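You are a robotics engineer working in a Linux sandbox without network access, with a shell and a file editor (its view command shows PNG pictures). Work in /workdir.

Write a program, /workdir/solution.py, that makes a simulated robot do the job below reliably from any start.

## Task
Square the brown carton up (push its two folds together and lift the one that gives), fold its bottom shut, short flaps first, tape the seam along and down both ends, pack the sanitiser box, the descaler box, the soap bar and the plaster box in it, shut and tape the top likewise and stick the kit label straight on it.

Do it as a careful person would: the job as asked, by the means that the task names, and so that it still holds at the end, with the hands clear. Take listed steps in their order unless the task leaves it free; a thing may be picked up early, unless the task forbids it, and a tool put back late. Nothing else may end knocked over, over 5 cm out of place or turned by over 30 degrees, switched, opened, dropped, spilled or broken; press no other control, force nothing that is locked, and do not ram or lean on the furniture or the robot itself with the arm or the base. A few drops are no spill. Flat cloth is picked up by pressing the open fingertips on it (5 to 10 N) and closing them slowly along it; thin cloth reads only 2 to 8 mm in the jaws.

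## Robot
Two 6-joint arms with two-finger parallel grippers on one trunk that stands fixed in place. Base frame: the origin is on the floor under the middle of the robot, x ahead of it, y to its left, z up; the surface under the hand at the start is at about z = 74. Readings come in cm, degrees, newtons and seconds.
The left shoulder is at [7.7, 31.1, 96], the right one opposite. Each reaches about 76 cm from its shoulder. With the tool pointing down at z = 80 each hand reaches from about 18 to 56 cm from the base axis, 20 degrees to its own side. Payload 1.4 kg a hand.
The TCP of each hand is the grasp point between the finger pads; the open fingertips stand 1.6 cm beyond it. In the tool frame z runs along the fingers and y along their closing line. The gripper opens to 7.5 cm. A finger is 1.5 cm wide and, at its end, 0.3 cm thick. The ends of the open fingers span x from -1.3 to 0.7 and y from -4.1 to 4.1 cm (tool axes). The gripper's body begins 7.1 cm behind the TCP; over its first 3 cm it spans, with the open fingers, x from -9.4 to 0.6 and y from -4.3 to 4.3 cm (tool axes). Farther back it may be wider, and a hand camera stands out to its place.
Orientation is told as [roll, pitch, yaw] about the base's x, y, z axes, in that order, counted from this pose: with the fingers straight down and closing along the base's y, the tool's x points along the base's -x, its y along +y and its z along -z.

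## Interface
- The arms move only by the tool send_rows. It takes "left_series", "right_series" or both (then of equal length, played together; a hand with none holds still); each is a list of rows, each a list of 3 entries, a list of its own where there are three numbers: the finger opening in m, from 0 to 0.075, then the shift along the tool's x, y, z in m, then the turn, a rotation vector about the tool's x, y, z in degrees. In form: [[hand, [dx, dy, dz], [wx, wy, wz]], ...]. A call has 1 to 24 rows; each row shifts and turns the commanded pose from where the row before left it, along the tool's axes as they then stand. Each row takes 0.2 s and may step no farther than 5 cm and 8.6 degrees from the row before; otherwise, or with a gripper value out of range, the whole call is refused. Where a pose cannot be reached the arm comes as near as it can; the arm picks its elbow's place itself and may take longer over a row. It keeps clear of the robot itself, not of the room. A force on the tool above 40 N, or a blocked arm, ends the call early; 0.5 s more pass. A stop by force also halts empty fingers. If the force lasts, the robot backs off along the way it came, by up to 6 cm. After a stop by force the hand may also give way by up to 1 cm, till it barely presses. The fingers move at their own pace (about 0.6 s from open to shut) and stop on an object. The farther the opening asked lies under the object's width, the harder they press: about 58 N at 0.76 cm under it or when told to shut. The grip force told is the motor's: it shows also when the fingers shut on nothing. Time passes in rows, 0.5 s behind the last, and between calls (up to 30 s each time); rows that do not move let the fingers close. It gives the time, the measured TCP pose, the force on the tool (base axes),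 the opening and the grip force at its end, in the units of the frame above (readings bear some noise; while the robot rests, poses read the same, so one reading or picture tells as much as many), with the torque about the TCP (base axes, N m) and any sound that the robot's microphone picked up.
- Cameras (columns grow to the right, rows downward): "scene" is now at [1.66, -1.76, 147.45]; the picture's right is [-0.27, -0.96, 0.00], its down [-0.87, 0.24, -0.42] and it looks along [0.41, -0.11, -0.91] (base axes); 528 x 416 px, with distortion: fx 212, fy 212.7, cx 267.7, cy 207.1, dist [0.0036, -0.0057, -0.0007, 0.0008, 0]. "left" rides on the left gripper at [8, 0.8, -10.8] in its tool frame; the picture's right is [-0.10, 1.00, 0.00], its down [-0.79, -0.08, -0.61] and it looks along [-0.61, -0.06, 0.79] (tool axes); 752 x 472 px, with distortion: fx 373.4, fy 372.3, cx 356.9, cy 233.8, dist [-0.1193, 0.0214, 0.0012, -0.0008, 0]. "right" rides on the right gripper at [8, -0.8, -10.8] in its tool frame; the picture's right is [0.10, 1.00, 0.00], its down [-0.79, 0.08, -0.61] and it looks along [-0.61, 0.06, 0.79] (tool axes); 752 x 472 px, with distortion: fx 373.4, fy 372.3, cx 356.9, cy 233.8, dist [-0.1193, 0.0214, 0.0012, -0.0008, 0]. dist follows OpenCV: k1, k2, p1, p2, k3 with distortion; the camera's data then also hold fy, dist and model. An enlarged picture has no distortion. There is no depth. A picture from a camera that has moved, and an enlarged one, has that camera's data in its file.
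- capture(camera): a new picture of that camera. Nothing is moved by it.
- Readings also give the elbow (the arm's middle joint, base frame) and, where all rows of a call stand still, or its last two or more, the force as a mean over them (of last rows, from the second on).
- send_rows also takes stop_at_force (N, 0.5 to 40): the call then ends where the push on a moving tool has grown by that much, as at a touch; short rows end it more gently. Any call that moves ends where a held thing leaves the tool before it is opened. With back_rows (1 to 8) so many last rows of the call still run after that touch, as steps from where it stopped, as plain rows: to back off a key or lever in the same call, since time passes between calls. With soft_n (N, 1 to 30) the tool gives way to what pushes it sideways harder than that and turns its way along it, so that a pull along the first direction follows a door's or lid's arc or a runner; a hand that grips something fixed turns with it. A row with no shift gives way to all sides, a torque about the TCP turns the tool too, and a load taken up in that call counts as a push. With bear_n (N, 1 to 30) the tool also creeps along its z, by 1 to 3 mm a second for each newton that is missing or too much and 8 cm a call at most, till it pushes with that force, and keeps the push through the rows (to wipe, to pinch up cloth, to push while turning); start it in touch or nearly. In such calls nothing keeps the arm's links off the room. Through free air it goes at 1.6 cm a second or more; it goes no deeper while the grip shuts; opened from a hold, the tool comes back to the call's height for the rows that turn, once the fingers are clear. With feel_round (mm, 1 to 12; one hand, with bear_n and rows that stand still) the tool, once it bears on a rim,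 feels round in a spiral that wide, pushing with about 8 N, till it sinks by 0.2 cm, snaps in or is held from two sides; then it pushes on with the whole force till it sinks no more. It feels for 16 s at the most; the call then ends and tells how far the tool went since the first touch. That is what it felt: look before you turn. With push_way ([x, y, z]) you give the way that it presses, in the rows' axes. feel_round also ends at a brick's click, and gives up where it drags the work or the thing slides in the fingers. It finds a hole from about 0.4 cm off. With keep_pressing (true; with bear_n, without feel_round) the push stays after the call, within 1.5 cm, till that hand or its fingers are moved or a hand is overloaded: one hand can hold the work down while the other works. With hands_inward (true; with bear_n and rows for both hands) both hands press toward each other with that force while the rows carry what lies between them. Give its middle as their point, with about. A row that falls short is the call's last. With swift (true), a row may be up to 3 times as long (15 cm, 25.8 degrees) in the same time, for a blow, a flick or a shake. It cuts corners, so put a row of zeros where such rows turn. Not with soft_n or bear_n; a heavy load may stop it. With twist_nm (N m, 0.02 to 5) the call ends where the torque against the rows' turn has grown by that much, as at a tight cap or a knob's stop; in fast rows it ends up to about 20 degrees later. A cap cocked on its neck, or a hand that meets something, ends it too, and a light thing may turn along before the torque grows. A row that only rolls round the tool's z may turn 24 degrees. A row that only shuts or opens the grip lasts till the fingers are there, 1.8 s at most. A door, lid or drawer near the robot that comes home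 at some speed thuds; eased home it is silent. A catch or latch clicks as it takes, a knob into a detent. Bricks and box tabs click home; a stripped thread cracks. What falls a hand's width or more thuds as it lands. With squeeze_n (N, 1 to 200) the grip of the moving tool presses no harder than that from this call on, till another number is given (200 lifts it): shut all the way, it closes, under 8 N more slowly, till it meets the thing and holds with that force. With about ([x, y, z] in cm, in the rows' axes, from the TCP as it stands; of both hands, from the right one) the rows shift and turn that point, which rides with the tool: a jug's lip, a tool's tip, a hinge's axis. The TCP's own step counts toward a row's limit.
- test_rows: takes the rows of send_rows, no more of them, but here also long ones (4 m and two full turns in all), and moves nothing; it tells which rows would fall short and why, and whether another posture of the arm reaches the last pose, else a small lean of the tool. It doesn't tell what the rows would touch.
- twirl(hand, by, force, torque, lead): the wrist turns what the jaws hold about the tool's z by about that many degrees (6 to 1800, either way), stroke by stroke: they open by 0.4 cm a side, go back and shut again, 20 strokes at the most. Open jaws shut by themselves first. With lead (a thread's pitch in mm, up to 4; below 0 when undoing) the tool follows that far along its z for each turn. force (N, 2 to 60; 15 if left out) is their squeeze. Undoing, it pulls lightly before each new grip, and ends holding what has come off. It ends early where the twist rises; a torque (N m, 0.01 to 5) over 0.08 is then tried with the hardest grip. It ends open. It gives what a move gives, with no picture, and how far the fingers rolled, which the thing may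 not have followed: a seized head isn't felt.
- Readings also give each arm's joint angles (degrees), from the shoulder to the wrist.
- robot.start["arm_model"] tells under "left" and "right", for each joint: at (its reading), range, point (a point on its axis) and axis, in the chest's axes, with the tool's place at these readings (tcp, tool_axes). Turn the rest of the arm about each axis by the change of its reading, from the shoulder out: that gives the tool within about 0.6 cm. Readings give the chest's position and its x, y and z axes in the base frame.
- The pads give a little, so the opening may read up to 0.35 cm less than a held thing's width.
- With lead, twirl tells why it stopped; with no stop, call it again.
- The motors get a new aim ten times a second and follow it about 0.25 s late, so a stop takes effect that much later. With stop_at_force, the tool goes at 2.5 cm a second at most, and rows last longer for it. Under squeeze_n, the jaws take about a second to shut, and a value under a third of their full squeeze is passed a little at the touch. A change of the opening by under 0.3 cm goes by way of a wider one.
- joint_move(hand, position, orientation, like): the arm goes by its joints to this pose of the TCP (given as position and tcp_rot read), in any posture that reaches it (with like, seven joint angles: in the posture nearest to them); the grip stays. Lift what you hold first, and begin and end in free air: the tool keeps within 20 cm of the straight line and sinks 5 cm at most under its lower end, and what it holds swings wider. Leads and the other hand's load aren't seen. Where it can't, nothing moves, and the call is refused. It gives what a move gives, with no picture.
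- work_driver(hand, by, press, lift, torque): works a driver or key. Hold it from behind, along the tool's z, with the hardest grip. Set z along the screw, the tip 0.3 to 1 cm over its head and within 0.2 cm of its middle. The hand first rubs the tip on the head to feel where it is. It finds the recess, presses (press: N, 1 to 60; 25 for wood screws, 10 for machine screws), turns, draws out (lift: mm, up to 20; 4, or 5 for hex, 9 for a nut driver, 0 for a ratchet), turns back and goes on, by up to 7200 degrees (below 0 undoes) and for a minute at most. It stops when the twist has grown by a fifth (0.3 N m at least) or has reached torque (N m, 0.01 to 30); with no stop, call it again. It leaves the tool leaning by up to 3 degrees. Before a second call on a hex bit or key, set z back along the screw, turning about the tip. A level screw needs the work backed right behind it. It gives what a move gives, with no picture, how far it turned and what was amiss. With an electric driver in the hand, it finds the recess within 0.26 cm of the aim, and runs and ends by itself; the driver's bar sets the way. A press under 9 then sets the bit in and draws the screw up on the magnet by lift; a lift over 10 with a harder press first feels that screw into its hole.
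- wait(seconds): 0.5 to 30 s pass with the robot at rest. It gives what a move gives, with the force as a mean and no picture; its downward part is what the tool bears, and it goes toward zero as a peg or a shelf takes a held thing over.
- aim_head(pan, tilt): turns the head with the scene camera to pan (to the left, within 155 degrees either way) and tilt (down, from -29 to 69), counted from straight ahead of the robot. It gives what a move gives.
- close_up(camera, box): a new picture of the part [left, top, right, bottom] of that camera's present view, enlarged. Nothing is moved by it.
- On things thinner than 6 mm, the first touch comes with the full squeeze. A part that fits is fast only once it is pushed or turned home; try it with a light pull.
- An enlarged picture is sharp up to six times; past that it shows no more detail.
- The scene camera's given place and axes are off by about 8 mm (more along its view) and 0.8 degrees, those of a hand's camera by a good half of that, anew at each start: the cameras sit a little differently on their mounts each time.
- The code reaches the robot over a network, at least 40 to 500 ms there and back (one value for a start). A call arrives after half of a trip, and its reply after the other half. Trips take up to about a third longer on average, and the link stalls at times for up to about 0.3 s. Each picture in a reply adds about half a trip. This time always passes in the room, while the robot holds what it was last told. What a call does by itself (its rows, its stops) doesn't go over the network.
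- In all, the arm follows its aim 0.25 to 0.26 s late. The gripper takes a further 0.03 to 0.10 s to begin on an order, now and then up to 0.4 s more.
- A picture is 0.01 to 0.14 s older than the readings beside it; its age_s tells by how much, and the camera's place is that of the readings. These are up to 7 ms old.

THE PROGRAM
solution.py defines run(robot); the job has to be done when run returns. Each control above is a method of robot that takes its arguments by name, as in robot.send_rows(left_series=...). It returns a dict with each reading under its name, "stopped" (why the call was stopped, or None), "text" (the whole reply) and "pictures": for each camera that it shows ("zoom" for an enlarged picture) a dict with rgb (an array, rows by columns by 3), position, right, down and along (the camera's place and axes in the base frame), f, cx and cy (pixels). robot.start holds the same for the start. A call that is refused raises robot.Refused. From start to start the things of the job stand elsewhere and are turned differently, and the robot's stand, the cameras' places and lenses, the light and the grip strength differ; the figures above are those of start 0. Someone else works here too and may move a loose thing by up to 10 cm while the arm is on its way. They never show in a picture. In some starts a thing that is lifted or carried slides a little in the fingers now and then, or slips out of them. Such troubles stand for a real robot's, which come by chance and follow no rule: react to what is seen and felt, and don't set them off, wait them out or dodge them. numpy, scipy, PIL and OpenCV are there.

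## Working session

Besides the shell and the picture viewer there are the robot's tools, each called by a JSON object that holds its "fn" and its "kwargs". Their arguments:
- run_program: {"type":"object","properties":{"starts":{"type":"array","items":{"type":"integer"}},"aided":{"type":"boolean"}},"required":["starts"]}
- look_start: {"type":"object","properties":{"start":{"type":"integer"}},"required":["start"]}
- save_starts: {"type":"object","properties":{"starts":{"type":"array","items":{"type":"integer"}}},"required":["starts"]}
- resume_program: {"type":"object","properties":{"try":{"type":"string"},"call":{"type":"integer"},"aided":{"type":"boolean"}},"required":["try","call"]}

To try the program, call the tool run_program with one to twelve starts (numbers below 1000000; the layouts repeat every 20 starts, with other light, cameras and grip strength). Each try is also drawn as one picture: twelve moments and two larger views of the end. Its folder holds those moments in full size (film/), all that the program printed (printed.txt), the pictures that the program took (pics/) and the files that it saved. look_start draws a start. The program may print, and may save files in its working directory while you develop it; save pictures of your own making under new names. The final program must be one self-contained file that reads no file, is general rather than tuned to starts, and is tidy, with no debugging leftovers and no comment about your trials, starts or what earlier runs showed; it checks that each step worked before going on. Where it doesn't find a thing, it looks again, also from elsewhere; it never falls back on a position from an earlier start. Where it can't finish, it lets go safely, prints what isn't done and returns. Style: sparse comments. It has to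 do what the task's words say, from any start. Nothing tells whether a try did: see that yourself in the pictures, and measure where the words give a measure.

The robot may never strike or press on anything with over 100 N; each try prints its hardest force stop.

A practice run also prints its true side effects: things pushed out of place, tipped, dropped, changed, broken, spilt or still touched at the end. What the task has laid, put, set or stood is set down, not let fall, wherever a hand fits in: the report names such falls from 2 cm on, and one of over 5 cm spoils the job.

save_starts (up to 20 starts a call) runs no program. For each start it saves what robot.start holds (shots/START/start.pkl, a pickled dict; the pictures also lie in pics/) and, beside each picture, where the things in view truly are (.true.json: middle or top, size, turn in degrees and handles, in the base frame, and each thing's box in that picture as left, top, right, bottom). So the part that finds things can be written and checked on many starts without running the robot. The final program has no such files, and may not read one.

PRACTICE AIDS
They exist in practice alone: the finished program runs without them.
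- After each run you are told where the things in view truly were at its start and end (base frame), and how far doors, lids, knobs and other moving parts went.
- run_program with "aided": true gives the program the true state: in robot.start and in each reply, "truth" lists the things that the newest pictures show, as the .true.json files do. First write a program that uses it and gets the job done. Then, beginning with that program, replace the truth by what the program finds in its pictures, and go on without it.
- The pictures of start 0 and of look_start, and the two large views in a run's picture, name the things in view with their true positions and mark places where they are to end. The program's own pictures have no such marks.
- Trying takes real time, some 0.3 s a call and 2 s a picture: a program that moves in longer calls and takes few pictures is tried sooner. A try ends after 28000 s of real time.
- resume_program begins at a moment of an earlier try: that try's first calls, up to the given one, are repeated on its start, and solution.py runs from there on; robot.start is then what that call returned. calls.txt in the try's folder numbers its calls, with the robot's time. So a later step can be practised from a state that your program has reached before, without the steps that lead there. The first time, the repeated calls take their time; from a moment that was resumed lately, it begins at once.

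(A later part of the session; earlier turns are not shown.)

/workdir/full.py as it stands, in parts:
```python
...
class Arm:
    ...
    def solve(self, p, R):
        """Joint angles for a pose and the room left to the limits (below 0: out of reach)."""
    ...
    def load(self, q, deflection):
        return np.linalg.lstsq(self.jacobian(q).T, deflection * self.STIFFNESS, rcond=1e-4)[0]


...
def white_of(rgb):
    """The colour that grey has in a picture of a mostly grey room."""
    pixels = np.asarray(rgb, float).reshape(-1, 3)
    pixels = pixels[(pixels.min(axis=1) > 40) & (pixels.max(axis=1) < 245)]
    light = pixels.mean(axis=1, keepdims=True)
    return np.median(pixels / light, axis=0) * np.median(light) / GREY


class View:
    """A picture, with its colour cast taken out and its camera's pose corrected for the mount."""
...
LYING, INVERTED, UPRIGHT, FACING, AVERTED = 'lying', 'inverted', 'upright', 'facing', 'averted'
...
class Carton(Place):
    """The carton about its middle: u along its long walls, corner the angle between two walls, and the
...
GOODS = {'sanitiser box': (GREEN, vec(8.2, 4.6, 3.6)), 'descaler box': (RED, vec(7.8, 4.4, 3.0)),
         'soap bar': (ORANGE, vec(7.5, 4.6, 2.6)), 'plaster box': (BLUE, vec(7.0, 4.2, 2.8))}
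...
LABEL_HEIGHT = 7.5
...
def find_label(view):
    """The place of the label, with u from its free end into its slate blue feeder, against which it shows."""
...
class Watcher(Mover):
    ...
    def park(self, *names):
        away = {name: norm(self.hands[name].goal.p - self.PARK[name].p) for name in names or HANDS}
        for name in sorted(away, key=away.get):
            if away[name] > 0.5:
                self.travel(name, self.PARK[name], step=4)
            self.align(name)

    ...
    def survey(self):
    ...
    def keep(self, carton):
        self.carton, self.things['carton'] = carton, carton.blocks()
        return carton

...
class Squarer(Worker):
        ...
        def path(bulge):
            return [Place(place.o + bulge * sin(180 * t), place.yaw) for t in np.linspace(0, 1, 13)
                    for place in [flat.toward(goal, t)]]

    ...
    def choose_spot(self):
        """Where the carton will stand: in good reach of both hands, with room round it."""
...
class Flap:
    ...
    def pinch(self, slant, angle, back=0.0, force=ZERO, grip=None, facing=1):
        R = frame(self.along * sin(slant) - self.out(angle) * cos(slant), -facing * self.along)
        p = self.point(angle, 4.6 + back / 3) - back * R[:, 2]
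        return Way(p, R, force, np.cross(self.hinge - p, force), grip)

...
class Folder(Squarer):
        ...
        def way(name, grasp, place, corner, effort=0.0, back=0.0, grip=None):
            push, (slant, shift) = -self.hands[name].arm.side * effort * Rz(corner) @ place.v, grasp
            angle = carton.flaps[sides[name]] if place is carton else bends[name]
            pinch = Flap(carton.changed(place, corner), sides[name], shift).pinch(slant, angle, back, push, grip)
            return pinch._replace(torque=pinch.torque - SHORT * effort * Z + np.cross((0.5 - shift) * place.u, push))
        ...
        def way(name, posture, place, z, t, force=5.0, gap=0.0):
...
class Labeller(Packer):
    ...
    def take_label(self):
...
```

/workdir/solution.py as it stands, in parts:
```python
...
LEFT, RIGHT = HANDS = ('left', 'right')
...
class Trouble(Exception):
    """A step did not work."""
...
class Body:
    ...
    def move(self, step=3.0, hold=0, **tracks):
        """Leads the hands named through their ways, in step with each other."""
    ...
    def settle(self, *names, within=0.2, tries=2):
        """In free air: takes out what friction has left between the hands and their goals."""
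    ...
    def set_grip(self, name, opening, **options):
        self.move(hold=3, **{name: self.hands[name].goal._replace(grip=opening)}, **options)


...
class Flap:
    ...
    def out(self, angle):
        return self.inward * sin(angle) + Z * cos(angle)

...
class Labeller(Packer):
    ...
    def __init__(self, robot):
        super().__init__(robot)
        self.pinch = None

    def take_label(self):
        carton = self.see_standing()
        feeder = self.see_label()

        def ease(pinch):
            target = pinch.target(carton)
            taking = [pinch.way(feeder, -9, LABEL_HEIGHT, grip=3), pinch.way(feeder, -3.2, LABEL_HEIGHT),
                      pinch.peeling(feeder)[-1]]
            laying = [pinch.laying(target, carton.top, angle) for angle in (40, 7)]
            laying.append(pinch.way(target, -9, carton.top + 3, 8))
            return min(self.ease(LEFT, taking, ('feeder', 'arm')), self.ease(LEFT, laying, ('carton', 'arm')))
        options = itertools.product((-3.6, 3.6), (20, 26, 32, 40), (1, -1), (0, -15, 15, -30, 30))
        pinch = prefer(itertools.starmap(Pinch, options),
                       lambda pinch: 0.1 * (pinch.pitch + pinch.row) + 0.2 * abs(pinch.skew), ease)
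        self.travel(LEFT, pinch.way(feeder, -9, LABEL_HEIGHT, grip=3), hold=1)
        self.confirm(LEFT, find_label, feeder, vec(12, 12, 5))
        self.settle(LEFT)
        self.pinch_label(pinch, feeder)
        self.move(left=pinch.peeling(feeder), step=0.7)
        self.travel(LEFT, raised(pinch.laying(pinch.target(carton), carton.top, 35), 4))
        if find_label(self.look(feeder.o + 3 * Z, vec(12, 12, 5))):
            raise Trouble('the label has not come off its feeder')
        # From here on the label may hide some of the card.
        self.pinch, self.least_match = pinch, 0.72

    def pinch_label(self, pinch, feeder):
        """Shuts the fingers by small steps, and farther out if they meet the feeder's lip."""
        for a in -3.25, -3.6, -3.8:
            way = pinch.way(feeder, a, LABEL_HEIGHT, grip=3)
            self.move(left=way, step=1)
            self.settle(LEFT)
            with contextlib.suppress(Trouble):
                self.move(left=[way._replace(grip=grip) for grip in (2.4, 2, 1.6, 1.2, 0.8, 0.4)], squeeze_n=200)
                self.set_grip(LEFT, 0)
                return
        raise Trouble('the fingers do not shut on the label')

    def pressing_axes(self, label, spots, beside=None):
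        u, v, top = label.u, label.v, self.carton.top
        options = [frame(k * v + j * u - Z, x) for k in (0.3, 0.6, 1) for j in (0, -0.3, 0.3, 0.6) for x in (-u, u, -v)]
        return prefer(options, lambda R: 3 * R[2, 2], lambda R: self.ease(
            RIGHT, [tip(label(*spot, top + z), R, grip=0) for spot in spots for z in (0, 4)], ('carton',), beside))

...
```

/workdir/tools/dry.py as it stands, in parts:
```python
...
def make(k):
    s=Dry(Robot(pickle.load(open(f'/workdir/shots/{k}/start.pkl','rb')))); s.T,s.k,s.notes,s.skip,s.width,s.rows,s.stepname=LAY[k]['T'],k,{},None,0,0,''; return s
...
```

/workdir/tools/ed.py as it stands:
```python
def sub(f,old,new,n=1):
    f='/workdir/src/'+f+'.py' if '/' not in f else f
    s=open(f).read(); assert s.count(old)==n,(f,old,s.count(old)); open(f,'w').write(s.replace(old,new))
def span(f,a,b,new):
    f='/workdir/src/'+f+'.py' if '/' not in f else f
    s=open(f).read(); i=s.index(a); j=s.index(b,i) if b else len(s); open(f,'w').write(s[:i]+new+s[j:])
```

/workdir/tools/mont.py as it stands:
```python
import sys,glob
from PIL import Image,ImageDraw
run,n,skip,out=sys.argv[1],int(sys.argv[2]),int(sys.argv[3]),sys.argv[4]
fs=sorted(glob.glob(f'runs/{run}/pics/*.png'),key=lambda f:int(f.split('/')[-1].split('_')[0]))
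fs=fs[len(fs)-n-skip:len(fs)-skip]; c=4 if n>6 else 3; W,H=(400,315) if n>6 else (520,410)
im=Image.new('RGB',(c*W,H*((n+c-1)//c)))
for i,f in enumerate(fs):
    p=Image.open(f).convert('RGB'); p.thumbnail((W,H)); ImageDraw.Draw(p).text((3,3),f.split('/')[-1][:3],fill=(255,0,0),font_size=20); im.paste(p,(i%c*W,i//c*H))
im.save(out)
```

{"fn": "run_program", "kwargs": {"starts": [100,108,109,111], "aided": true}}

```text
start 100: the program ran to its end; ended at 189 s after 105 calls; force stops 0; side effects: kit label is still touched; picture: runs/121_start100/film.png
truly, at the start (base frame, cm): brown carton middle [42.5, -14.0, 74.2], turned -89.0 degrees; sanitiser box middle [44.4, 17.3, 76.6], turned -95.0 degrees; brown carton inside top [38.1, -14.0, 81.3], turned -89.0 degrees; descaler box middle [43.9, 5.3, 76.3], turned -90.0 degrees; soap bar middle [36.0, 17.6, 76.1], turned -95.0 degrees; plaster box middle [35.5, 5.7, 76.2], turned -90.0 degrees; kit label middle [56.8, 11.8, 81.5], turned -113.0 degrees; brown carton left bottom flap middle [34.2, -11.1, 74.8], turned to 0.0 degrees (shut 90.0, open 0.0); brown carton front bottom flap middle [33.9, -14.1, 74.2], turned to 0.0 degrees (shut 90.0, open 0.0); brown carton left wall middle [42.5, -11.0, 74.8], turned to 2.0 degrees (shut 90.0, open 0.0); brown carton back bottom flap middle [34.1, -28.1, 75.1], turned to 0.0 degrees (shut 90.0, open 0.0); brown carton back wall middle [42.8, -28.0, 75.1], turned to 178.0 degrees (shut 90.0, open 0.0); brown carton left top flap middle [50.7, -10.8, 74.8], turned to 0.0 degrees (shut 90.0, open 0.0); brown carton front top flap middle [51.1, -13.8, 74.2], turned to 0.0 degrees (shut 90.0, open 0.0); brown carton back top flap middle [51.4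, -27.8, 75.1], turned to 0.0 degrees (shut 90.0, open 0.0); stores board middle [40.0, 11.5, 74.4], turned -93.0 degrees
truly, at the end (base frame, cm): brown carton middle [42.5, -14.0, 74.2], turned -89.0 degrees; sanitiser box middle [38.6, -45.3, 75.8], turned 178.0 degrees; descaler box middle [43.9, 5.3, 76.3], turned -90.0 degrees; soap bar middle [36.0, 17.6, 76.1], turned -95.0 degrees; plaster box middle [35.5, 5.7, 76.2], turned -90.0 degrees; kit label middle [41.8, -22.0, 90.6], turned -116.0 degrees; brown carton back wall middle [42.8, -28.0, 75.1], turned to 178.0 degrees (shut 90.0, open 0.0); brown carton back bottom flap middle [34.1, -28.1, 75.1], turned to 0.0 degrees (shut 90.0, open 0.0); brown carton left wall middle [42.5, -11.0, 74.8], turned to 2.0 degrees (shut 90.0, open 0.0); brown carton right bottom flap middle [34.6, -31.1, 74.4], turned to -0.0 degrees (shut 90.0, open 0.0); brown carton front top flap middle [51.1, -13.8, 74.2], turned to 0.0 degrees (shut 90.0, open 0.0); brown carton back top flap middle [51.4, -27.8, 75.1], turned to 0.0 degrees (shut 90.0, open 0.0); brown carton left top flap middle [50.7, -10.8, 74.8], turned to 0.0 degrees (shut 90.0, open 0.0); red tape gun middle [46.8, -57.0, 76.9], turned -20.0 degrees; stores board middle [40.0, 11.5, 74.4], turned -93.0 degrees; label feeder middle [60.3, 10.3, 77.7], turned -114.0 degrees
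truly, parts that move: brown carton left bottom flap turns from 90 (shut) to 0 (open) degrees: 0 at the start, 0 to 0 on the way, 0 at the end; brown carton front bottom flap turns from 90 (shut) to 0 (open) degrees: 0 at the start, 0 to 0 on the way, 0 at the end; brown carton left wall turns from 90 (shut) to 0 (open) degrees: 2 at the start, 2 to 2 on the way, 2 at the end; brown carton back bottom flap turns from 90 (shut) to 0 (open) degrees: 0 at the start, 0 to 0 on the way, 0 at the end; brown carton back wall turns from 90 (shut) to 0 (open) degrees: 178 at the start, 178 to 178 on the way, 178 at the end; brown carton left top flap turns from 90 (shut) to 0 (open) degrees: 0 at the start, 0 to 0 on the way, 0 at the end; brown carton front top flap turns from 90 (shut) to 0 (open) degrees: 0 at the start, 0 to 0 on the way, 0 at the end; brown carton back top flap turns from 90 (shut) to 0 (open) degrees: 0 at the start, 0 to 0 on the way, 0 at the end
part 0 False [44.6 17.3 74. ] [('sa', [0.0, 0.0]), ('de', [-12.1, -0.5]), ('so', [-0.4, 8.5]), ('pl', [-12.4, 7.9])]
part 1 False [ 39.5 -45.9  74. ] [('sa', [0.0, 0.0]), ('de', [3.2, 51.3]), ('so', [-5.1, 63.5]), ('pl', [-5.3, 51.5])]
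taken
label Pinch(row=-3.6, pitch=20, side=1, skew=0)

start 108: the program ran to its end; ended at 178 s after 87 calls; force stops 0; side effects: kit label is still touched; picture: runs/121_start108/film.png
truly, at the start (base frame, cm): brown carton middle [42.1, -5.4, 74.2], turned -86.0 degrees; sanitiser box middle [29.5, 15.9, 76.6], turned 74.0 degrees; brown carton inside top [37.6, -5.7, 81.3], turned -86.0 degrees; descaler box middle [32.4, 27.5, 76.3], turned 78.0 degrees; soap bar middle [37.7, 13.9, 76.1], turned 74.0 degrees; plaster box middle [40.6, 25.5, 76.2], turned 78.0 degrees; kit label middle [51.8, 15.1, 81.5], turned -97.0 degrees; stores board middle [35.0, 20.7, 74.4], turned 76.0 degrees; brown carton left bottom flap middle [33.6, -2.9, 74.8], turned to 0.0 degrees (shut 90.0, open 0.0); brown carton front bottom flap middle [33.4, -5.9, 74.2], turned to 0.0 degrees (shut 90.0, open 0.0); label feeder middle [55.6, 14.7, 77.7], turned -97.0 degrees; brown carton back bottom flap middle [34.3, -19.9, 75.1], turned to 0.0 degrees (shut 90.0, open 0.0); brown carton left wall middle [41.9, -2.4, 74.8], turned to 2.0 degrees (shut 90.0, open 0.0); brown carton left top flap middle [50.1, -1.9, 74.8], turned to 0.0 degrees (shut 90.0, open 0.0); brown carton back wall middle [42.9, -19.3, 75.1], turned to 178.0 degrees (shut 90.0, open 0.0); brown carton front top flap middle [50.7, -4.8, 74.2], turned to 0.0 degrees (shut 90.0, open 0.0)
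truly, at the end (base frame, cm): brown carton middle [42.1, -5.4, 74.2], turned -86.0 degrees; sanitiser box middle [29.7, 15.8, 76.6], turned 74.0 degrees; brown carton inside top [37.6, -5.7, 81.3], turned -86.0 degrees; descaler box middle [32.4, 27.5, 76.3], turned 78.0 degrees; soap bar middle [37.7, 13.9, 76.1], turned 74.0 degrees; plaster box middle [40.6, 25.5, 76.2], turned 78.0 degrees; kit label middle [41.4, -21.3, 90.0], turned -114.0 degrees; brown carton back bottom flap middle [34.3, -19.9, 75.1], turned to 0.0 degrees (shut 90.0, open 0.0); brown carton back wall middle [42.9, -19.3, 75.1], turned to 178.0 degrees (shut 90.0, open 0.0); brown carton right bottom flap middle [34.9, -22.9, 74.4], turned to -0.0 degrees (shut 90.0, open 0.0); brown carton right wall middle [43.1, -22.4, 74.4], turned to 2.0 degrees (shut 90.0, open 0.0); brown carton back top flap middle [51.6, -18.8, 75.1], turned to 0.0 degrees (shut 90.0, open 0.0); brown carton right top flap middle [51.4, -21.8, 74.4], turned to -0.0 degrees (shut 90.0, open 0.0); brown carton front bottom flap middle [33.4, -5.9, 74.2], turned to 0.0 degrees (shut 90.0, open 0.0); brown carton left bottom flap middle [33.6, -2.9, 74.8], turned to 0.0 degrees (shut 90.0, open 0.0); brown carton left wall middle [41.9, -2.4, 74.8], turned to 2.0 degrees (shut 90.0, open 0.0)
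truly, parts that move: brown carton left bottom flap turns from 90 (shut) to 0 (open) degrees: 0 at the start, 0 to 0 on the way, 0 at the end; brown carton front bottom flap turns from 90 (shut) to 0 (open) degrees: 0 at the start, 0 to 0 on the way, 0 at the end; brown carton back bottom flap turns from 90 (shut) to 0 (open) degrees: 0 at the start, 0 to 0 on the way, 0 at the end; brown carton left wall turns from 90 (shut) to 0 (open) degrees: 2 at the start, 2 to 2 on the way, 2 at the end; brown carton left top flap turns from 90 (shut) to 0 (open) degrees: 0 at the start, 0 to 0 on the way, 0 at the end; brown carton back wall turns from 90 (shut) to 0 (open) degrees: 178 at the start, 178 to 178 on the way, 178 at the end; brown carton front top flap turns from 90 (shut) to 0 (open) degrees: 0 at the start, 0 to 0 on the way, 0 at the end; brown carton back top flap turns from 90 (shut) to 0 (open) degrees: 0 at the start, 0 to 0 on the way, 0 at the end
part 0 False [29.4 16.  74. ] [('sa', [0.0, 0.0]), ('de', [12.1, 0.5]), ('so', [0.3, -8.4]), ('pl', [12.4, -7.9])]
taken
label Pinch(row=-3.6, pitch=32, side=1, skew=0)

start 109: the program ran to its end; ended at 244 s after 125 calls; force stops 0; side effects: kit label is still touched; picture: runs/121_start109/film.png
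truly, at the start (base frame, cm): brown carton middle [53.8, -18.7, 74.2], turned -66.0 degrees; sanitiser box middle [49.6, 14.8, 76.6], turned -93.0 degrees; brown carton inside top [49.7, -20.5, 81.3], turned -66.0 degrees; descaler box middle [49.5, 2.8, 76.3], turned -88.0 degrees; soap bar middle [41.2, 14.8, 76.1], turned -93.0 degrees; plaster box middle [41.1, 2.8, 76.2], turned -88.0 degrees; kit label middle [61.4, 13.7, 81.5], turned -101.0 degrees; brown carton left bottom flap middle [45.0, -19.3, 74.8], turned to 0.0 degrees (shut 90.0, open 0.0); brown carton front bottom flap middle [45.9, -22.2, 74.2], turned to 0.0 degrees (shut 90.0, open 0.0); brown carton left wall middle [52.5, -15.9, 74.8], turned to 2.0 degrees (shut 90.0, open 0.0); brown carton back bottom flap middle [51.7, -35.0, 75.1], turned to 0.0 degrees (shut 90.0, open 0.0); stores board middle [45.3, 8.8, 74.4], turned -90.0 degrees; brown carton left top flap middle [60.0, -12.5, 74.8], turned to 0.0 degrees (shut 90.0, open 0.0); brown carton front top flap middle [61.6, -15.1, 74.2], turned to 0.0 degrees (shut 90.0, open 0.0); brown carton back wall middle [59.5, -31.4, 75.1], turned to 178.0 degrees (shut 90.0, open 0.0)
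truly, at the end (base frame, cm): brown carton middle [53.8, -18.7, 74.2], turned -66.0 degrees; sanitiser box middle [40.8, 2.7, 76.6], turned 93.0 degrees; brown carton inside top [49.7, -20.5, 81.3], turned -66.0 degrees; descaler box middle [49.5, 2.8, 76.3], turned -88.0 degrees; soap bar middle [41.2, 14.8, 76.1], turned -93.0 degrees; plaster box middle [39.6, -36.9, 75.4], turned -90.0 degrees; kit label middle [41.1, -22.5, 90.5], turned -116.0 degrees; brown carton left bottom flap middle [45.0, -19.3, 74.8], turned to 0.0 degrees (shut 90.0, open 0.0); brown carton front bottom flap middle [45.9, -22.2, 74.2], turned to 0.0 degrees (shut 90.0, open 0.0); brown carton left wall middle [52.5, -15.9, 74.8], turned to 2.0 degrees (shut 90.0, open 0.0); brown carton back bottom flap middle [51.7, -35.0, 75.1], turned to 0.0 degrees (shut 90.0, open 0.0); brown carton right bottom flap middle [53.3, -37.6, 74.4], turned to -0.0 degrees (shut 90.0, open 0.0); brown carton left top flap middle [60.0, -12.5, 74.8], turned to 0.0 degrees (shut 90.0, open 0.0); brown carton back wall middle [59.5, -31.4, 75.1], turned to 178.0 degrees (shut 90.0, open 0.0); brown carton front top flap middle [61.6, -15.1, 74.2], turned to 0.0 degrees (shut 90.0, open 0.0); brown carton back top flap middle [67.4, -27.8, 75.1], turned to 0.0 degrees (shut 90.0, open 0.0)
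truly, parts that move: brown carton left bottom flap turns from 90 (shut) to 0 (open) degrees: 0 at the start, 0 to 0 on the way, 0 at the end; brown carton front bottom flap turns from 90 (shut) to 0 (open) degrees: 0 at the start, 0 to 0 on the way, 0 at the end; brown carton left wall turns from 90 (shut) to 0 (open) degrees: 2 at the start, 2 to 2 on the way, 2 at the end; brown carton back bottom flap turns from 90 (shut) to 0 (open) degrees: 0 at the start, 0 to 0 on the way, 0 at the end; brown carton left top flap turns from 90 (shut) to 0 (open) degrees: 0 at the start, 0 to 0 on the way, 0 at the end; brown carton front top flap turns from 90 (shut) to 0 (open) degrees: 0 at the start, 0 to 0 on the way, 0 at the end; brown carton back wall turns from 90 (shut) to 0 (open) degrees: 178 at the start, 178 to 178 on the way, 178 at the end; brown carton back top flap turns from 90 (shut) to 0 (open) degrees: 0 at the start, 0 to 0 on the way, 0 at the end
part 0 False [49.6 14.8 74. ] [('sa', [0.0, 0.0]), ('de', [-12.1, -0.5]), ('so', [-0.4, 8.4]), ('pl', [-12.4, 7.9])]
part 1 False [49.6 14.8 74. ] [('sa', [0.0, 0.0]), ('de', [-12.0, -0.5]), ('so', [-0.3, 8.4]), ('pl', [-52.2, 7.2])]
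part 0 False [41.1  3.2 74. ] [('sa', [0.0, 0.0]), ('de', [-0.9, -8.4]), ('so', [11.6, -0.7]), ('pl', [-40.1, 3.3])]
taken
label Pinch(row=-3.6, pitch=20, side=1, skew=0)

start 111: the program ran to its end; ended at 235 s after 111 calls; force stops 0; side effects: none; picture: runs/121_start111/film.png
truly, at the start (base frame, cm): brown carton middle [37.9, -6.0, 74.2], turned -119.0 degrees; sanitiser box middle [28.7, 29.1, 76.6], turned 93.0 degrees; brown carton inside top [34.0, -3.8, 81.3], turned -119.0 degrees; descaler box middle [27.7, 41.1, 76.3], turned 97.0 degrees; soap bar middle [37.1, 29.8, 76.1], turned 93.0 degrees; plaster box middle [36.1, 41.8, 76.2], turned 97.0 degrees; kit label middle [49.7, 19.1, 81.5], turned -107.0 degrees; brown carton left bottom flap middle [32.1, 0.6, 74.8], turned to 0.0 degrees (shut 90.0, open 0.0); brown carton front bottom flap middle [30.3, -1.9, 74.2], turned to 0.0 degrees (shut 90.0, open 0.0); brown carton left wall middle [39.4, -3.3, 74.8], turned to 2.0 degrees (shut 90.0, open 0.0); brown carton back bottom flap middle [23.6, -14.1, 75.1], turned to 0.0 degrees (shut 90.0, open 0.0); brown carton back wall middle [31.2, -18.3, 75.1], turned to 178.0 degrees (shut 90.0, open 0.0); stores board middle [32.4, 35.4, 74.4], turned 95.0 degrees; brown carton left top flap middle [46.6, -7.3, 74.8], turned to 0.0 degrees (shut 90.0, open 0.0); brown carton front top flap middle [45.5, -10.1, 74.2], turned to 0.0 degrees (shut 90.0, open 0.0); brown carton back top flap middle [38.8, -22.4, 75.1], turned to 0.0 degrees (shut 90.0, open 0.0)
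truly, at the end (base frame, cm): brown carton middle [37.9, -6.0, 74.2], turned -119.0 degrees; sanitiser box middle [39.7, 11.3, 75.8], turned -121.0 degrees; brown carton inside top [34.0, -3.8, 81.3], turned -119.0 degrees; descaler box middle [27.7, 41.1, 76.3], turned 97.0 degrees; soap bar middle [37.1, 29.8, 76.1], turned 93.0 degrees; plaster box middle [36.1, 41.8, 76.2], turned 97.0 degrees; kit label middle [50.7, 18.9, 81.5], turned -107.0 degrees; brown carton back top flap middle [38.8, -22.4, 75.1], turned to 0.0 degrees (shut 90.0, open 0.0); brown carton back wall middle [31.2, -18.3, 75.1], turned to 178.0 degrees (shut 90.0, open 0.0); brown carton right top flap middle [37.0, -24.9, 74.4], turned to -0.0 degrees (shut 90.0, open 0.0); brown carton back bottom flap middle [23.6, -14.1, 75.1], turned to 0.0 degrees (shut 90.0, open 0.0); brown carton front top flap middle [45.5, -10.1, 74.2], turned to 0.0 degrees (shut 90.0, open 0.0); brown carton left top flap middle [46.6, -7.3, 74.8], turned to 0.0 degrees (shut 90.0, open 0.0); brown carton left wall middle [39.4, -3.3, 74.8], turned to 2.0 degrees (shut 90.0, open 0.0); brown carton front bottom flap middle [30.3, -1.9, 74.2], turned to 0.0 degrees (shut 90.0, open 0.0); red tape gun middle [37.7, -41.9, 76.9], turned 3.0 degrees
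truly, parts that move: brown carton left bottom flap turns from 90 (shut) to 0 (open) degrees: 0 at the start, 0 to 0 on the way, 0 at the end; brown carton front bottom flap turns from 90 (shut) to 0 (open) degrees: 0 at the start, 0 to 0 on the way, 0 at the end; brown carton left wall turns from 90 (shut) to 0 (open) degrees: 2 at the start, 2 to 2 on the way, 2 at the end; brown carton back bottom flap turns from 90 (shut) to 0 (open) degrees: 0 at the start, 0 to 0 on the way, 0 at the end; brown carton back wall turns from 90 (shut) to 0 (open) degrees: 178 at the start, 178 to 178 on the way, 178 at the end; brown carton left top flap turns from 90 (shut) to 0 (open) degrees: 0 at the start, 0 to 0 on the way, 0 at the end; brown carton front top flap turns from 90 (shut) to 0 (open) degrees: 0 at the start, 0 to 0 on the way, 0 at the end; brown carton back top flap turns from 90 (shut) to 0 (open) degrees: 0 at the start, 0 to 0 on the way, 0 at the end
part 0 False [28.8 29.1 74. ] [('sa', [0.0, 0.0]), ('de', [12.0, 0.4]), ('so', [0.3, -8.4]), ('pl', [12.3, -8.0])]
part 1 False [39.9 11.5 74. ] [('sa', [0.0, 0.0]), ('de', [19.7, 25.2]), ('so', [14.6, 11.5]), ('pl', [24.5, 18.3])]
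taken
the label has not come off its feeder
```

```bash
cd /workdir; cp full.py solution.py; tail -22 runs/121_start111/calls.txt | cut -d' ' -f1,2,4 | tr '\n' ';'; ls runs/121_start111/pics | grep png | tail -4; cat > /tmp/t3.py <<'E'
import sys,json,glob; sys.path.insert(0,'/workdir/tools'); sys.argv=sys.argv[:1]
from dry import *
from PIL import Image
import importlib.util
sp=importlib.util.spec_from_file_location('f','/workdir/full.py'); F=importlib.util.module_from_spec(sp); sp.loader.exec_module(F)
for run,true in ('121_start111',(49.7,19.1,-17)),('121_start108',(51.8,15.1,-7)):
  w=white_of(np.array(Image.open(sorted(glob.glob(f'/workdir/runs/{run}/pics/*_scene.png'))[1]).convert('RGB')))
  for f in sorted(glob.glob(f'/workdir/runs/{run}/pics/*_zoom.png'))[-3:]:
    d=json.load(open(f[:-3]+'json')); d['rgb']=np.array(Image.open(f).convert('RGB')); l=F.find_label(F.View(d,np.zeros(6),w)); print(f[-12:],l and (l.o.round(1),round(l.yaw)),true)
for k in range(20):
    s=make(k); s.survey(); s.choose_spot(); s.see_standing=lambda:s.keep(Carton(UPRIGHT,(*s.spot.o[:2],s.spot.yaw,90,90,90,90,90))); s.park(); s.stepname='l'; s.notes={}
    for n in GOODS: del s.things[n]
    if k in(11,8,0,10,6):
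        s.take_label(); w=s.pinch.way(s.label,-3.25,LABEL_HEIGHT); q,room=s.left.arm.solve(w.p,w.R); print(k,s.pinch,q.round(),round(room),s.notes)
E
python /tmp/t3.py; python tools/mont.py 121_start111 3 0 /tmp/d.png
```

```text
90 192.0 send_rows;91 193.8 send_rows;92 195.4 send_rows;93 201.0 send_rows;94 202.3 send_rows;95 202.6 close_up;96 208.5 send_rows;97 210.4 send_rows;98 210.7 close_up;99 212.1 send_rows;100 213.3 send_rows;101 215.2 send_rows;102 216.4 send_rows;103 217.6 send_rows;104 219.8 send_rows;105 221.0 send_rows;106 222.2 send_rows;107 224.4 send_rows;108 226.0 send_rows;109 229.7 send_rows;110 235.0 send_rows;111 235.2 close_up;100_zoom.png
120_zoom.png
123_zoom.png
138_zoom.png
120_zoom.png (array([49. , 19.3, 74. ]), -17) (49.7, 19.1, -17)
123_zoom.png (array([49.1, 19.2, 74. ]), -18) (49.7, 19.1, -17)
138_zoom.png (array([50.1, 19. , 74. ]), -17) (49.7, 19.1, -17)
096_zoom.png (array([49.5, 14.8, 74. ]), -7) (51.8, 15.1, -7)
100_zoom.png (array([49.5, 14.8, 74. ]), -7) (51.8, 15.1, -7)
111_zoom.png None (51.8, 15.1, -7)
0 Pinch(row=-3.6, pitch=20, side=1, skew=0) [ 25.  45. 135. -70.  92. -89.] 18 {}
6 Pinch(row=-3.6, pitch=26, side=1, skew=0) [ 17.  37. 142. -62.  78. -96.] 22 {}
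8 Pinch(row=-3.6, pitch=32, side=1, skew=0) [ 32.  32. 139. -46. 111. -76.] 36 {}
10 Pinch(row=-3.6, pitch=20, side=1, skew=0) [ 44.  49. 110. -28. 149. -53.] 29 {}
11 Pinch(row=-3.6, pitch=40, side=1, skew=0) [ 21.  21. 147. -38.  93. -87.] 28 {}
```

View /tmp/d.png

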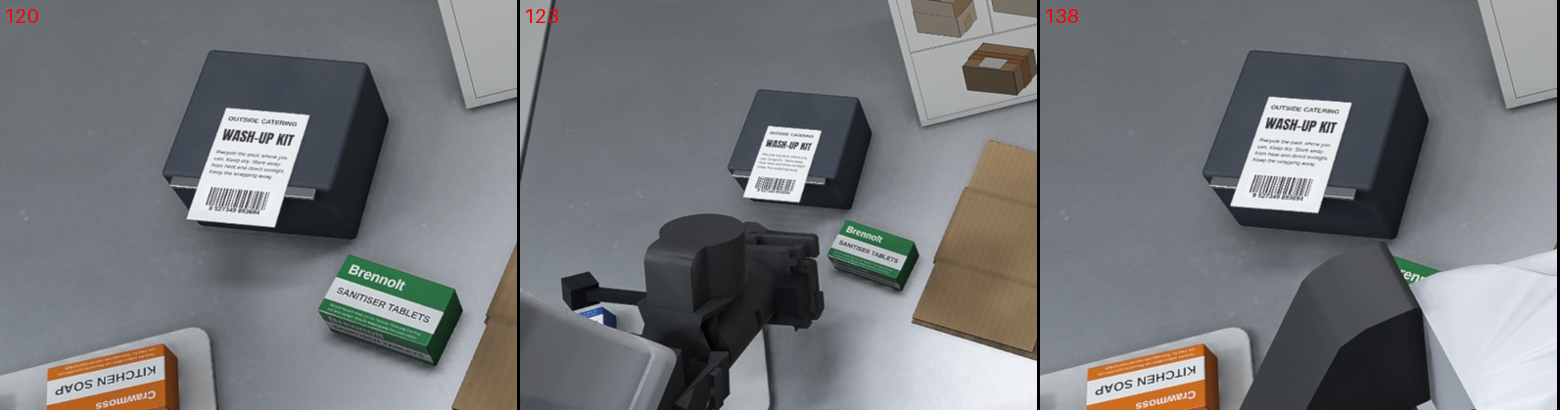

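```bash
cd /workdir; PYTHONPATH=tools python - <<'E'
from ed import *
span('k_label','    def pinch_label(self','    def pressing_axes(self','''    def pinch_label(self, pinch, feeder):
        """Shuts the fingers by small steps; if they meet the feeder, the next try stays higher and farther out."""
        shy = self.shyness + 0.02 * (pinch.pitch - 20)
        way = pinch.way(feeder, -3.2 - 0.55 * shy, LABEL_HEIGHT + 0.8 * shy, grip=3)
        self.move(left=way, step=1)
        self.settle(LEFT)
        try:
            self.move(left=[way._replace(grip=grip) for grip in (2.4, 2, 1.6, 1.2, 0.8, 0.4)], squeeze_n=200)
            self.set_grip(LEFT, 0)
        except Trouble:
            self.shyness += 0.8
            self.set_grip(LEFT, 3)
            self.move(left=pinch.way(feeder, -9, LABEL_HEIGHT), step=1)
            raise

''')
sub('k_label',"        self.pinch = None\n\n    def take_label","        self.pinch, self.shyness = None, 0.0\n\n    def take_label")
sub('k_label',"            raise Trouble('the label has not come off its feeder')","            self.shyness -= 0.4\n            raise Trouble('the label has not come off its feeder')")
E
cat src/*.py > solution.py; cp solution.py solD.py; python -m py_compile solution.py; timeout 50 python tools/dry.py 1 | cut -c1-300 & timeout 50 python tools/dry.py 11 | cut -c1-300; wait; grep -c "def run" solution.py
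```

```text
1 spot [ 39. -27.] -31 slides 1 (3.6, 40, 1, 0) l0:34,11 l-20:34,11 l-30:28,11 18s
     pack take_good/travel l carton -0.4; pack take_good BODY -0.5; shut_near_flap raise_flap BODY -1.7; bend_long_flap BODY -0.1; take_label travel l room 0.5
11 spot [ 40. -19.] -26 slides 1 (-3.6, 40, 1, 0) l0:28,11 l0:28,11 l0:31,11 l0:31,11 25s
     open_up BODY -0.4; open_up travel BODY -0.4; shut_near_flap raise_flap BODY -2.1
2
```

{"fn": "run_program", "kwargs": {"starts": [121,128,129,131]}}

```text
start 121: the program ran to its end; ended at 973 s after 457 calls; force stops 1, the hardest at 40 N; side effects: none; picture: runs/122_start121/film.png
truly, at the start (base frame, cm): brown carton middle [33.8, -28.2, 74.2], turned -73.0 degrees; sanitiser box middle [33.1, -8.1, 76.6], turned -180.0 degrees; brown carton inside top [29.6, -29.5, 81.3], turned -73.0 degrees; descaler box middle [21.1, -8.7, 76.3], turned -175.0 degrees; soap bar middle [32.7, 0.3, 76.1], turned -180.0 degrees; plaster box middle [20.7, -0.3, 76.2], turned -175.0 degrees; kit label middle [43.7, -1.6, 81.5], turned -97.0 degrees; stores board middle [26.9, -4.2, 74.4], turned -177.0 degrees; brown carton back bottom flap middle [29.6, -44.1, 75.1], turned to 0.0 degrees (shut 90.0, open 0.0); brown carton front bottom flap middle [25.6, -30.7, 74.2], turned to 0.0 degrees (shut 90.0, open 0.0); brown carton back wall middle [37.8, -41.6, 75.1], turned to 178.0 degrees (shut 90.0, open 0.0); brown carton left bottom flap middle [25.1, -27.7, 74.8], turned to 0.0 degrees (shut 90.0, open 0.0); label feeder middle [47.5, -2.0, 77.7], turned -97.0 degrees; brown carton left wall middle [33.0, -25.4, 74.8], turned to 2.0 degrees (shut 90.0, open 0.0); red tape gun middle [33.8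, -59.4, 76.9], turned 8.0 degrees; brown carton left top flap middle [40.9, -23.0, 74.8], turned to 0.0 degrees (shut 90.0, open 0.0)
truly, at the end (base frame, cm): brown carton middle [35.6, -35.7, 86.1], turned -32.0 degrees; sanitiser box middle [33.9, -3.9, 76.6], turned -169.0 degrees; brown carton inside top [39.4, -29.6, 90.6], turned -32.0 degrees; descaler box middle [22.3, -6.6, 76.3], turned -164.0 degrees; soap bar middle [32.0, 4.2, 76.1], turned -169.0 degrees; plaster box middle [20.3, 1.5, 76.2], turned -164.0 degrees; kit label middle [43.8, -1.3, 81.5], turned -97.0 degrees; brown carton front bottom flap middle [35.6, -35.7, 94.8], turned to -0.1 degrees (shut 90.0, open 0.0); brown carton left bottom flap middle [33.9, -26.3, 91.6], turned to 78.1 degrees (shut 90.0, open 0.0); brown carton right bottom flap middle [45.3, -33.1, 91.0], turned to 86.5 degrees (shut 90.0, open 0.0); brown carton left wall middle [31.0, -24.3, 86.1], turned to 87.5 degrees (shut 90.0, open 0.0); brown carton front top flap middle [35.6, -35.6, 77.5], turned to 1.3 degrees (shut 90.0, open 0.0); red tape gun middle [33.8, -59.4, 76.9], turned 8.0 degrees; brown carton right wall middle [48.2, -35.1, 86.1], turned to 87.5 degrees (shut 90.0, open 0.0); brown carton back bottom flap middle [43.7, -23.8, 94.8], turned to 0.0 degrees (shut 90.0, open 0.0); brown carton left top flap middle [31.0, -24.3, 77.9], turned to 0.0 degrees (shut 90.0, open 0.0)
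truly, parts that move: brown carton back bottom flap turns from 90 (shut) to 0 (open) degrees: 0 at the start, -39.2 to 24.1 on the way, 0 at the end; brown carton front bottom flap turns from 90 (shut) to 0 (open) degrees: 0 at the start, -9.1 to 6.7 on the way, -0.1 at the end; brown carton back wall turns from 90 (shut) to 0 (open) degrees: 178 at the start, 45 to 178 on the way, 92.5 at the end; brown carton left bottom flap turns from 90 (shut) to 0 (open) degrees: 0 at the start, 0 to 131.2 on the way, 78.1 at the end; brown carton left wall turns from 90 (shut) to 0 (open) degrees: 2 at the start, 2 to 135 on the way, 87.5 at the end; brown carton left top flap turns from 90 (shut) to 0 (open) degrees: 0 at the start, 0 to 0.1 on the way, 0 at the end; brown carton back top flap turns from 90 (shut) to 0 (open) degrees: 0 at the start, -1.1 to 4.4 on the way, 1 at the end; brown carton front top flap turns from 90 (shut) to 0 (open) degrees: 0 at the start, -2 to 15 on the way, 1.3 at the end
bend long flap, try 1: a move was stopped: stopped in row 4 (left hand): the force on the tool passed its limit at 40 N (the readings are from after the stop); the commanded pose is now the measured one
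bend long flap, try 2: a flap does not give
bend long flap, try 3: a flap does not give
bend long flap, try 4: a flap does not give
bend long flap, try 5: a flap does not give
Stopped: 'bend long flap' failed 5 times. Not done: fold the bottom shut, tape the bottom, turn the carton over, pack the sanitiser box, pack the descaler box, pack the soap bar, pack the plaster box, fold the top shut, tape the top, stick the label on.

start 128: the program ran to its end; ended at 1714 s after 837 calls; force stops 0; side effects: none; picture: runs/122_start128/film.png
truly, at the start (base frame, cm): brown carton middle [42.1, -5.4, 74.2], turned -86.0 degrees; sanitiser box middle [29.5, 15.9, 76.6], turned 74.0 degrees; brown carton inside top [37.6, -5.7, 81.3], turned -86.0 degrees; descaler box middle [32.4, 27.5, 76.3], turned 78.0 degrees; soap bar middle [37.7, 13.8, 76.1], turned 74.0 degrees; plaster box middle [40.6, 25.5, 76.2], turned 78.0 degrees; kit label middle [51.8, 15.1, 81.5], turned -97.0 degrees; stores board middle [35.1, 20.7, 74.4], turned 76.0 degrees; brown carton left bottom flap middle [33.6, -2.9, 74.8], turned to 0.0 degrees (shut 90.0, open 0.0); brown carton front bottom flap middle [33.4, -5.9, 74.2], turned to 0.0 degrees (shut 90.0, open 0.0); brown carton left wall middle [41.9, -2.4, 74.8], turned to 2.0 degrees (shut 90.0, open 0.0); brown carton back bottom flap middle [34.3, -19.9, 75.1], turned to 0.0 degrees (shut 90.0, open 0.0); label feeder middle [55.6, 14.6, 77.7], turned -97.0 degrees; brown carton back wall middle [42.9, -19.4, 75.1], turned to 178.0 degrees (shut 90.0, open 0.0); brown carton left top flap middle [50.1, -1.9, 74.8], turned to 0.0 degrees (shut 90.0, open 0.0); brown carton front top flap middle [50.7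, -4.9, 74.2], turned to 0.0 degrees (shut 90.0, open 0.0)
truly, at the end (base frame, cm): brown carton middle [41.2, -23.6, 79.2], turned 156.0 degrees; sanitiser box middle [49.3, -15.3, 76.5], turned -29.0 degrees; brown carton inside top [44.1, -17.0, 74.8], turned 156.0 degrees; descaler box middle [46.2, -21.2, 76.2], turned -23.0 degrees; soap bar middle [38.5, -18.1, 76.0], turned 154.0 degrees; plaster box middle [39.0, -11.8, 76.1], turned -21.0 degrees; kit label middle [43.3, -20.6, 84.5], turned -112.0 degrees; red tape gun middle [43.9, -49.8, 76.9], turned -19.0 degrees; brown carton front top flap middle [42.6, -20.4, 84.3], turned to 90.3 degrees (shut 90.0, open 0.0); brown carton right top flap middle [37.8, -14.2, 83.9], turned to 90.0 degrees (shut 90.0, open 0.0); stores board middle [35.1, 20.7, 74.4], turned 76.0 degrees; brown carton left top flap middle [49.8, -19.7, 83.9], turned to 89.9 degrees (shut 90.0, open 0.0); brown carton right wall middle [34.5, -12.8, 79.2], turned to 87.6 degrees (shut 90.0, open 0.0); brown carton front bottom flap middle [42.6, -20.4, 74.2], turned to 90.0 degrees (shut 90.0, open 0.0); brown carton back top flap middle [45.0, -13.5, 84.3], turned to 89.9 degrees (shut 90.0, open 0.0); brown carton left wall middle [53.2, -21.0, 79.2], turned to 87.6 degrees (shut 90.0, open 0.0)
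truly, parts that move: brown carton left bottom flap turns from 90 (shut) to 0 (open) degrees: 0 at the start, -0.1 to 143.8 on the way, 89.7 at the end; brown carton front bottom flap turns from 90 (shut) to 0 (open) degrees: 0 at the start, -9 to 90.3 on the way, 90 at the end; brown carton left wall turns from 90 (shut) to 0 (open) degrees: 2 at the start, 2 to 135 on the way, 87.6 at the end; brown carton back bottom flap turns from 90 (shut) to 0 (open) degrees: 0 at the start, -43.3 to 90.3 on the way, 90 at the end; brown carton back wall turns from 90 (shut) to 0 (open) degrees: 178 at the start, 45 to 178 on the way, 92.4 at the end; brown carton left top flap turns from 90 (shut) to 0 (open) degrees: 0 at the start, -2.3 to 141.1 on the way, 89.9 at the end; brown carton front top flap turns from 90 (shut) to 0 (open) degrees: 0 at the start, -1 to 90.3 on the way, 90.3 at the end; brown carton back top flap turns from 90 (shut) to 0 (open) degrees: 0 at the start, -16.1 to 90.3 on the way, 89.9 at the end
pack, try 1: a move was stopped: stopped in row 3 (left hand): the held thing left the tool; the commanded pose is now the measured one
take label, try 1: a move was stopped: stopped in row 6 (left hand): the held thing left the tool; the commanded pose is now the measured one
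The carton is packed, taped and labelled.

start 129: the program ran to its end; ended at 2036 s after 1082 calls; force stops 0; side effects: none; picture: runs/122_start129/film.png
truly, at the start (base frame, cm): brown carton middle [53.8, -18.7, 74.2], turned -66.0 degrees; sanitiser box middle [49.6, 14.8, 76.6], turned -93.0 degrees; brown carton inside top [49.7, -20.5, 81.3], turned -66.0 degrees; descaler box middle [49.5, 2.8, 76.3], turned -88.0 degrees; soap bar middle [41.2, 14.8, 76.1], turned -93.0 degrees; plaster box middle [41.1, 2.8, 76.2], turned -88.0 degrees; kit label middle [61.4, 13.7, 81.5], turned -101.0 degrees; brown carton left bottom flap middle [45.0, -19.3, 74.8], turned to 0.0 degrees (shut 90.0, open 0.0); brown carton front bottom flap middle [45.9, -22.2, 74.2], turned to 0.0 degrees (shut 90.0, open 0.0); brown carton left wall middle [52.5, -15.9, 74.8], turned to 2.0 degrees (shut 90.0, open 0.0); brown carton back bottom flap middle [51.7, -35.0, 75.1], turned to 0.0 degrees (shut 90.0, open 0.0); stores board middle [45.3, 8.8, 74.4], turned -90.0 degrees; brown carton left top flap middle [60.0, -12.5, 74.8], turned to 0.0 degrees (shut 90.0, open 0.0); brown carton front top flap middle [61.6, -15.1, 74.2], turned to 0.0 degrees (shut 90.0, open 0.0); brown carton back wall middle [59.5, -31.4, 75.1], turned to 178.0 degrees (shut 90.0, open 0.0)
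truly, at the end (base frame, cm): brown carton middle [39.3, -25.0, 79.3], turned 151.0 degrees; sanitiser box middle [40.9, 15.1, 76.6], turned -92.0 degrees; brown carton inside top [42.8, -18.8, 74.8], turned 151.0 degrees; descaler box middle [40.0, -46.0, 75.5], turned 149.0 degrees; soap bar middle [41.2, 3.2, 76.1], turned -86.0 degrees; plaster box middle [43.1, -37.1, 75.4], turned 119.0 degrees; kit label middle [61.4, 13.7, 81.5], turned -101.0 degrees; brown carton front top flap middle [39.3, -24.9, 87.9], turned to 0.5 degrees (shut 90.0, open 0.0); brown carton left top flap middle [51.6, -23.6, 87.5], turned to 0.2 degrees (shut 90.0, open 0.0); brown carton right top flap middle [30.8, -12.1, 85.1], turned to -71.4 degrees (shut 90.0, open 0.0); brown carton front bottom flap middle [41.0, -21.9, 74.2], turned to 89.8 degrees (shut 90.0, open 0.0); red tape gun middle [54.2, -57.1, 76.9], turned 0.0 degrees; brown carton left wall middle [51.6, -23.6, 79.3], turned to 89.0 degrees (shut 90.0, open 0.0); brown carton back top flap middle [46.1, -12.3, 87.9], turned to -0.2 degrees (shut 90.0, open 0.0); brown carton right bottom flap middle [37.0, -15.4, 74.6], turned to 89.7 degrees (shut 90.0, open 0.0); brown carton left bottom flap middle [48.4, -22.0, 74.6], turned to 89.7 degrees (shut 90.0, open 0.0)
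truly, parts that move: brown carton left bottom flap turns from 90 (shut) to 0 (open) degrees: 0 at the start, 0 to 139.7 on the way, 89.7 at the end; brown carton front bottom flap turns from 90 (shut) to 0 (open) degrees: 0 at the start, -8.8 to 90.2 on the way, 89.8 at the end; brown carton left wall turns from 90 (shut) to 0 (open) degrees: 2 at the start, 2 to 135 on the way, 89 at the end; brown carton back bottom flap turns from 90 (shut) to 0 (open) degrees: 0 at the start, -44.1 to 90.3 on the way, 89.8 at the end; brown carton left top flap turns from 90 (shut) to 0 (open) degrees: 0 at the start, 0 to 2.5 on the way, 0.2 at the end; brown carton front top flap turns from 90 (shut) to 0 (open) degrees: 0 at the start, -1.1 to 11.5 on the way, 0.5 at the end; brown carton back wall turns from 90 (shut) to 0 (open) degrees: 178 at the start, 45 to 178 on the way, 91 at the end; brown carton back top flap turns from 90 (shut) to 0 (open) degrees: 0 at the start, -2.9 to 3.6 on the way, -0.2 at the end
pack, try 1: the sanitiser box cannot be brought in reach
pack, try 2: the sanitiser box cannot be brought in reach
pack, try 3: a move was stopped: stopped in row 4 (left hand): the held thing left the tool; the commanded pose is now the measured one
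pack, try 4: the sanitiser box cannot be brought in reach
pack, try 5: a move was stopped: stopped in row 4 (left hand): the held thing left the tool; the commanded pose is now the measured one
Stopped: 'pack' failed 5 times. Not done: pack the sanitiser box, pack the descaler box, pack the soap bar, pack the plaster box, fold the top shut, tape the top, stick the label on.

start 131: the program ran to its end; ended at 1778 s after 854 calls; force stops 0; side effects: none; picture: runs/122_start131/film.png
truly, at the start (base frame, cm): brown carton middle [37.9, -6.0, 74.2], turned -119.0 degrees; sanitiser box middle [28.7, 29.1, 76.6], turned 93.0 degrees; brown carton inside top [34.0, -3.8, 81.3], turned -119.0 degrees; descaler box middle [27.7, 41.1, 76.3], turned 97.0 degrees; soap bar middle [37.1, 29.8, 76.1], turned 93.0 degrees; plaster box middle [36.1, 41.8, 76.2], turned 97.0 degrees; kit label middle [49.7, 19.1, 81.5], turned -107.0 degrees; brown carton left bottom flap middle [32.1, 0.6, 74.8], turned to 0.0 degrees (shut 90.0, open 0.0); brown carton front bottom flap middle [30.3, -1.9, 74.2], turned to 0.0 degrees (shut 90.0, open 0.0); brown carton back bottom flap middle [23.6, -14.1, 75.1], turned to 0.0 degrees (shut 90.0, open 0.0); brown carton left wall middle [39.4, -3.3, 74.8], turned to 2.0 degrees (shut 90.0, open 0.0); brown carton back wall middle [31.2, -18.3, 75.1], turned to 178.0 degrees (shut 90.0, open 0.0); brown carton left top flap middle [46.6, -7.3, 74.8], turned to 0.0 degrees (shut 90.0, open 0.0); stores board middle [32.4, 35.4, 74.4], turned 95.0 degrees; brown carton front top flap middle [45.5, -10.1, 74.2], turned to 0.0 degrees (shut 90.0, open 0.0); brown carton back top flap middle [38.8, -22.4, 75.1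], turned to 0.0 degrees (shut 90.0, open 0.0)
truly, at the end (base frame, cm): brown carton middle [40.7, -24.7, 79.2], turned 162.0 degrees; sanitiser box middle [49.0, -15.9, 76.8], turned 156.0 degrees; brown carton inside top [43.0, -17.8, 75.0], turned 162.0 degrees; descaler box middle [45.6, -21.3, 76.3], turned 160.0 degrees; soap bar middle [37.5, -20.0, 76.1], turned 158.0 degrees; plaster box middle [39.0, -13.9, 76.3], turned 159.0 degrees; kit label middle [49.7, 19.1, 81.5], turned -107.0 degrees; red tape gun middle [37.9, -42.2, 76.9], turned 1.0 degrees; stores board middle [32.4, 35.4, 74.4], turned 95.0 degrees; brown carton front top flap middle [41.8, -21.4, 84.4], turned to 90.2 degrees (shut 90.0, open 0.0); brown carton right top flap middle [36.6, -15.9, 84.1], turned to 90.0 degrees (shut 90.0, open 0.0); brown carton right wall middle [33.2, -14.7, 79.4], turned to 89.6 degrees (shut 90.0, open 0.0); brown carton left top flap middle [49.2, -20.0, 84.1], turned to 90.0 degrees (shut 90.0, open 0.0); brown carton back top flap middle [43.9, -14.5, 84.5], turned to 90.3 degrees (shut 90.0, open 0.0); brown carton front bottom flap middle [41.9, -21.2, 74.2], turned to 88.6 degrees (shut 90.0, open 0.0); brown carton left wall middle [52.6, -21.0, 79.4], turned to 89.6 degrees (shut 90.0, open 0.0)
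truly, parts that move: brown carton left bottom flap turns from 90 (shut) to 0 (open) degrees: 0 at the start, -0.1 to 146.7 on the way, 89.6 at the end; brown carton front bottom flap turns from 90 (shut) to 0 (open) degrees: 0 at the start, -9.3 to 90.3 on the way, 88.6 at the end; brown carton back bottom flap turns from 90 (shut) to 0 (open) degrees: 0 at the start, -35.1 to 90.3 on the way, 88.6 at the end; brown carton left wall turns from 90 (shut) to 0 (open) degrees: 2 at the start, 2 to 135 on the way, 89.6 at the end; brown carton back wall turns from 90 (shut) to 0 (open) degrees: 178 at the start, 45 to 178 on the way, 90.4 at the end; brown carton left top flap turns from 90 (shut) to 0 (open) degrees: 0 at the start, -3.7 to 141.2 on the way, 90 at the end; brown carton front top flap turns from 90 (shut) to 0 (open) degrees: 0 at the start, -0.7 to 90.3 on the way, 90.2 at the end; brown carton back top flap turns from 90 (shut) to 0 (open) degrees: 0 at the start, -14.1 to 90.3 on the way, 90.3 at the end
take label, try 1: a move was stopped: stopped in row 6 (left hand): the held thing left the tool; the commanded pose is now the measured one
rub label, try 1: the label does not show on the carton
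rub label, try 2: the label does not show on the carton
rub label, try 3: the label does not show on the carton
rub label, try 4: the label does not show on the carton
rub label, try 5: the label does not show on the carton
Stopped: 'rub label' failed 5 times. Not done: stick the label on.
```

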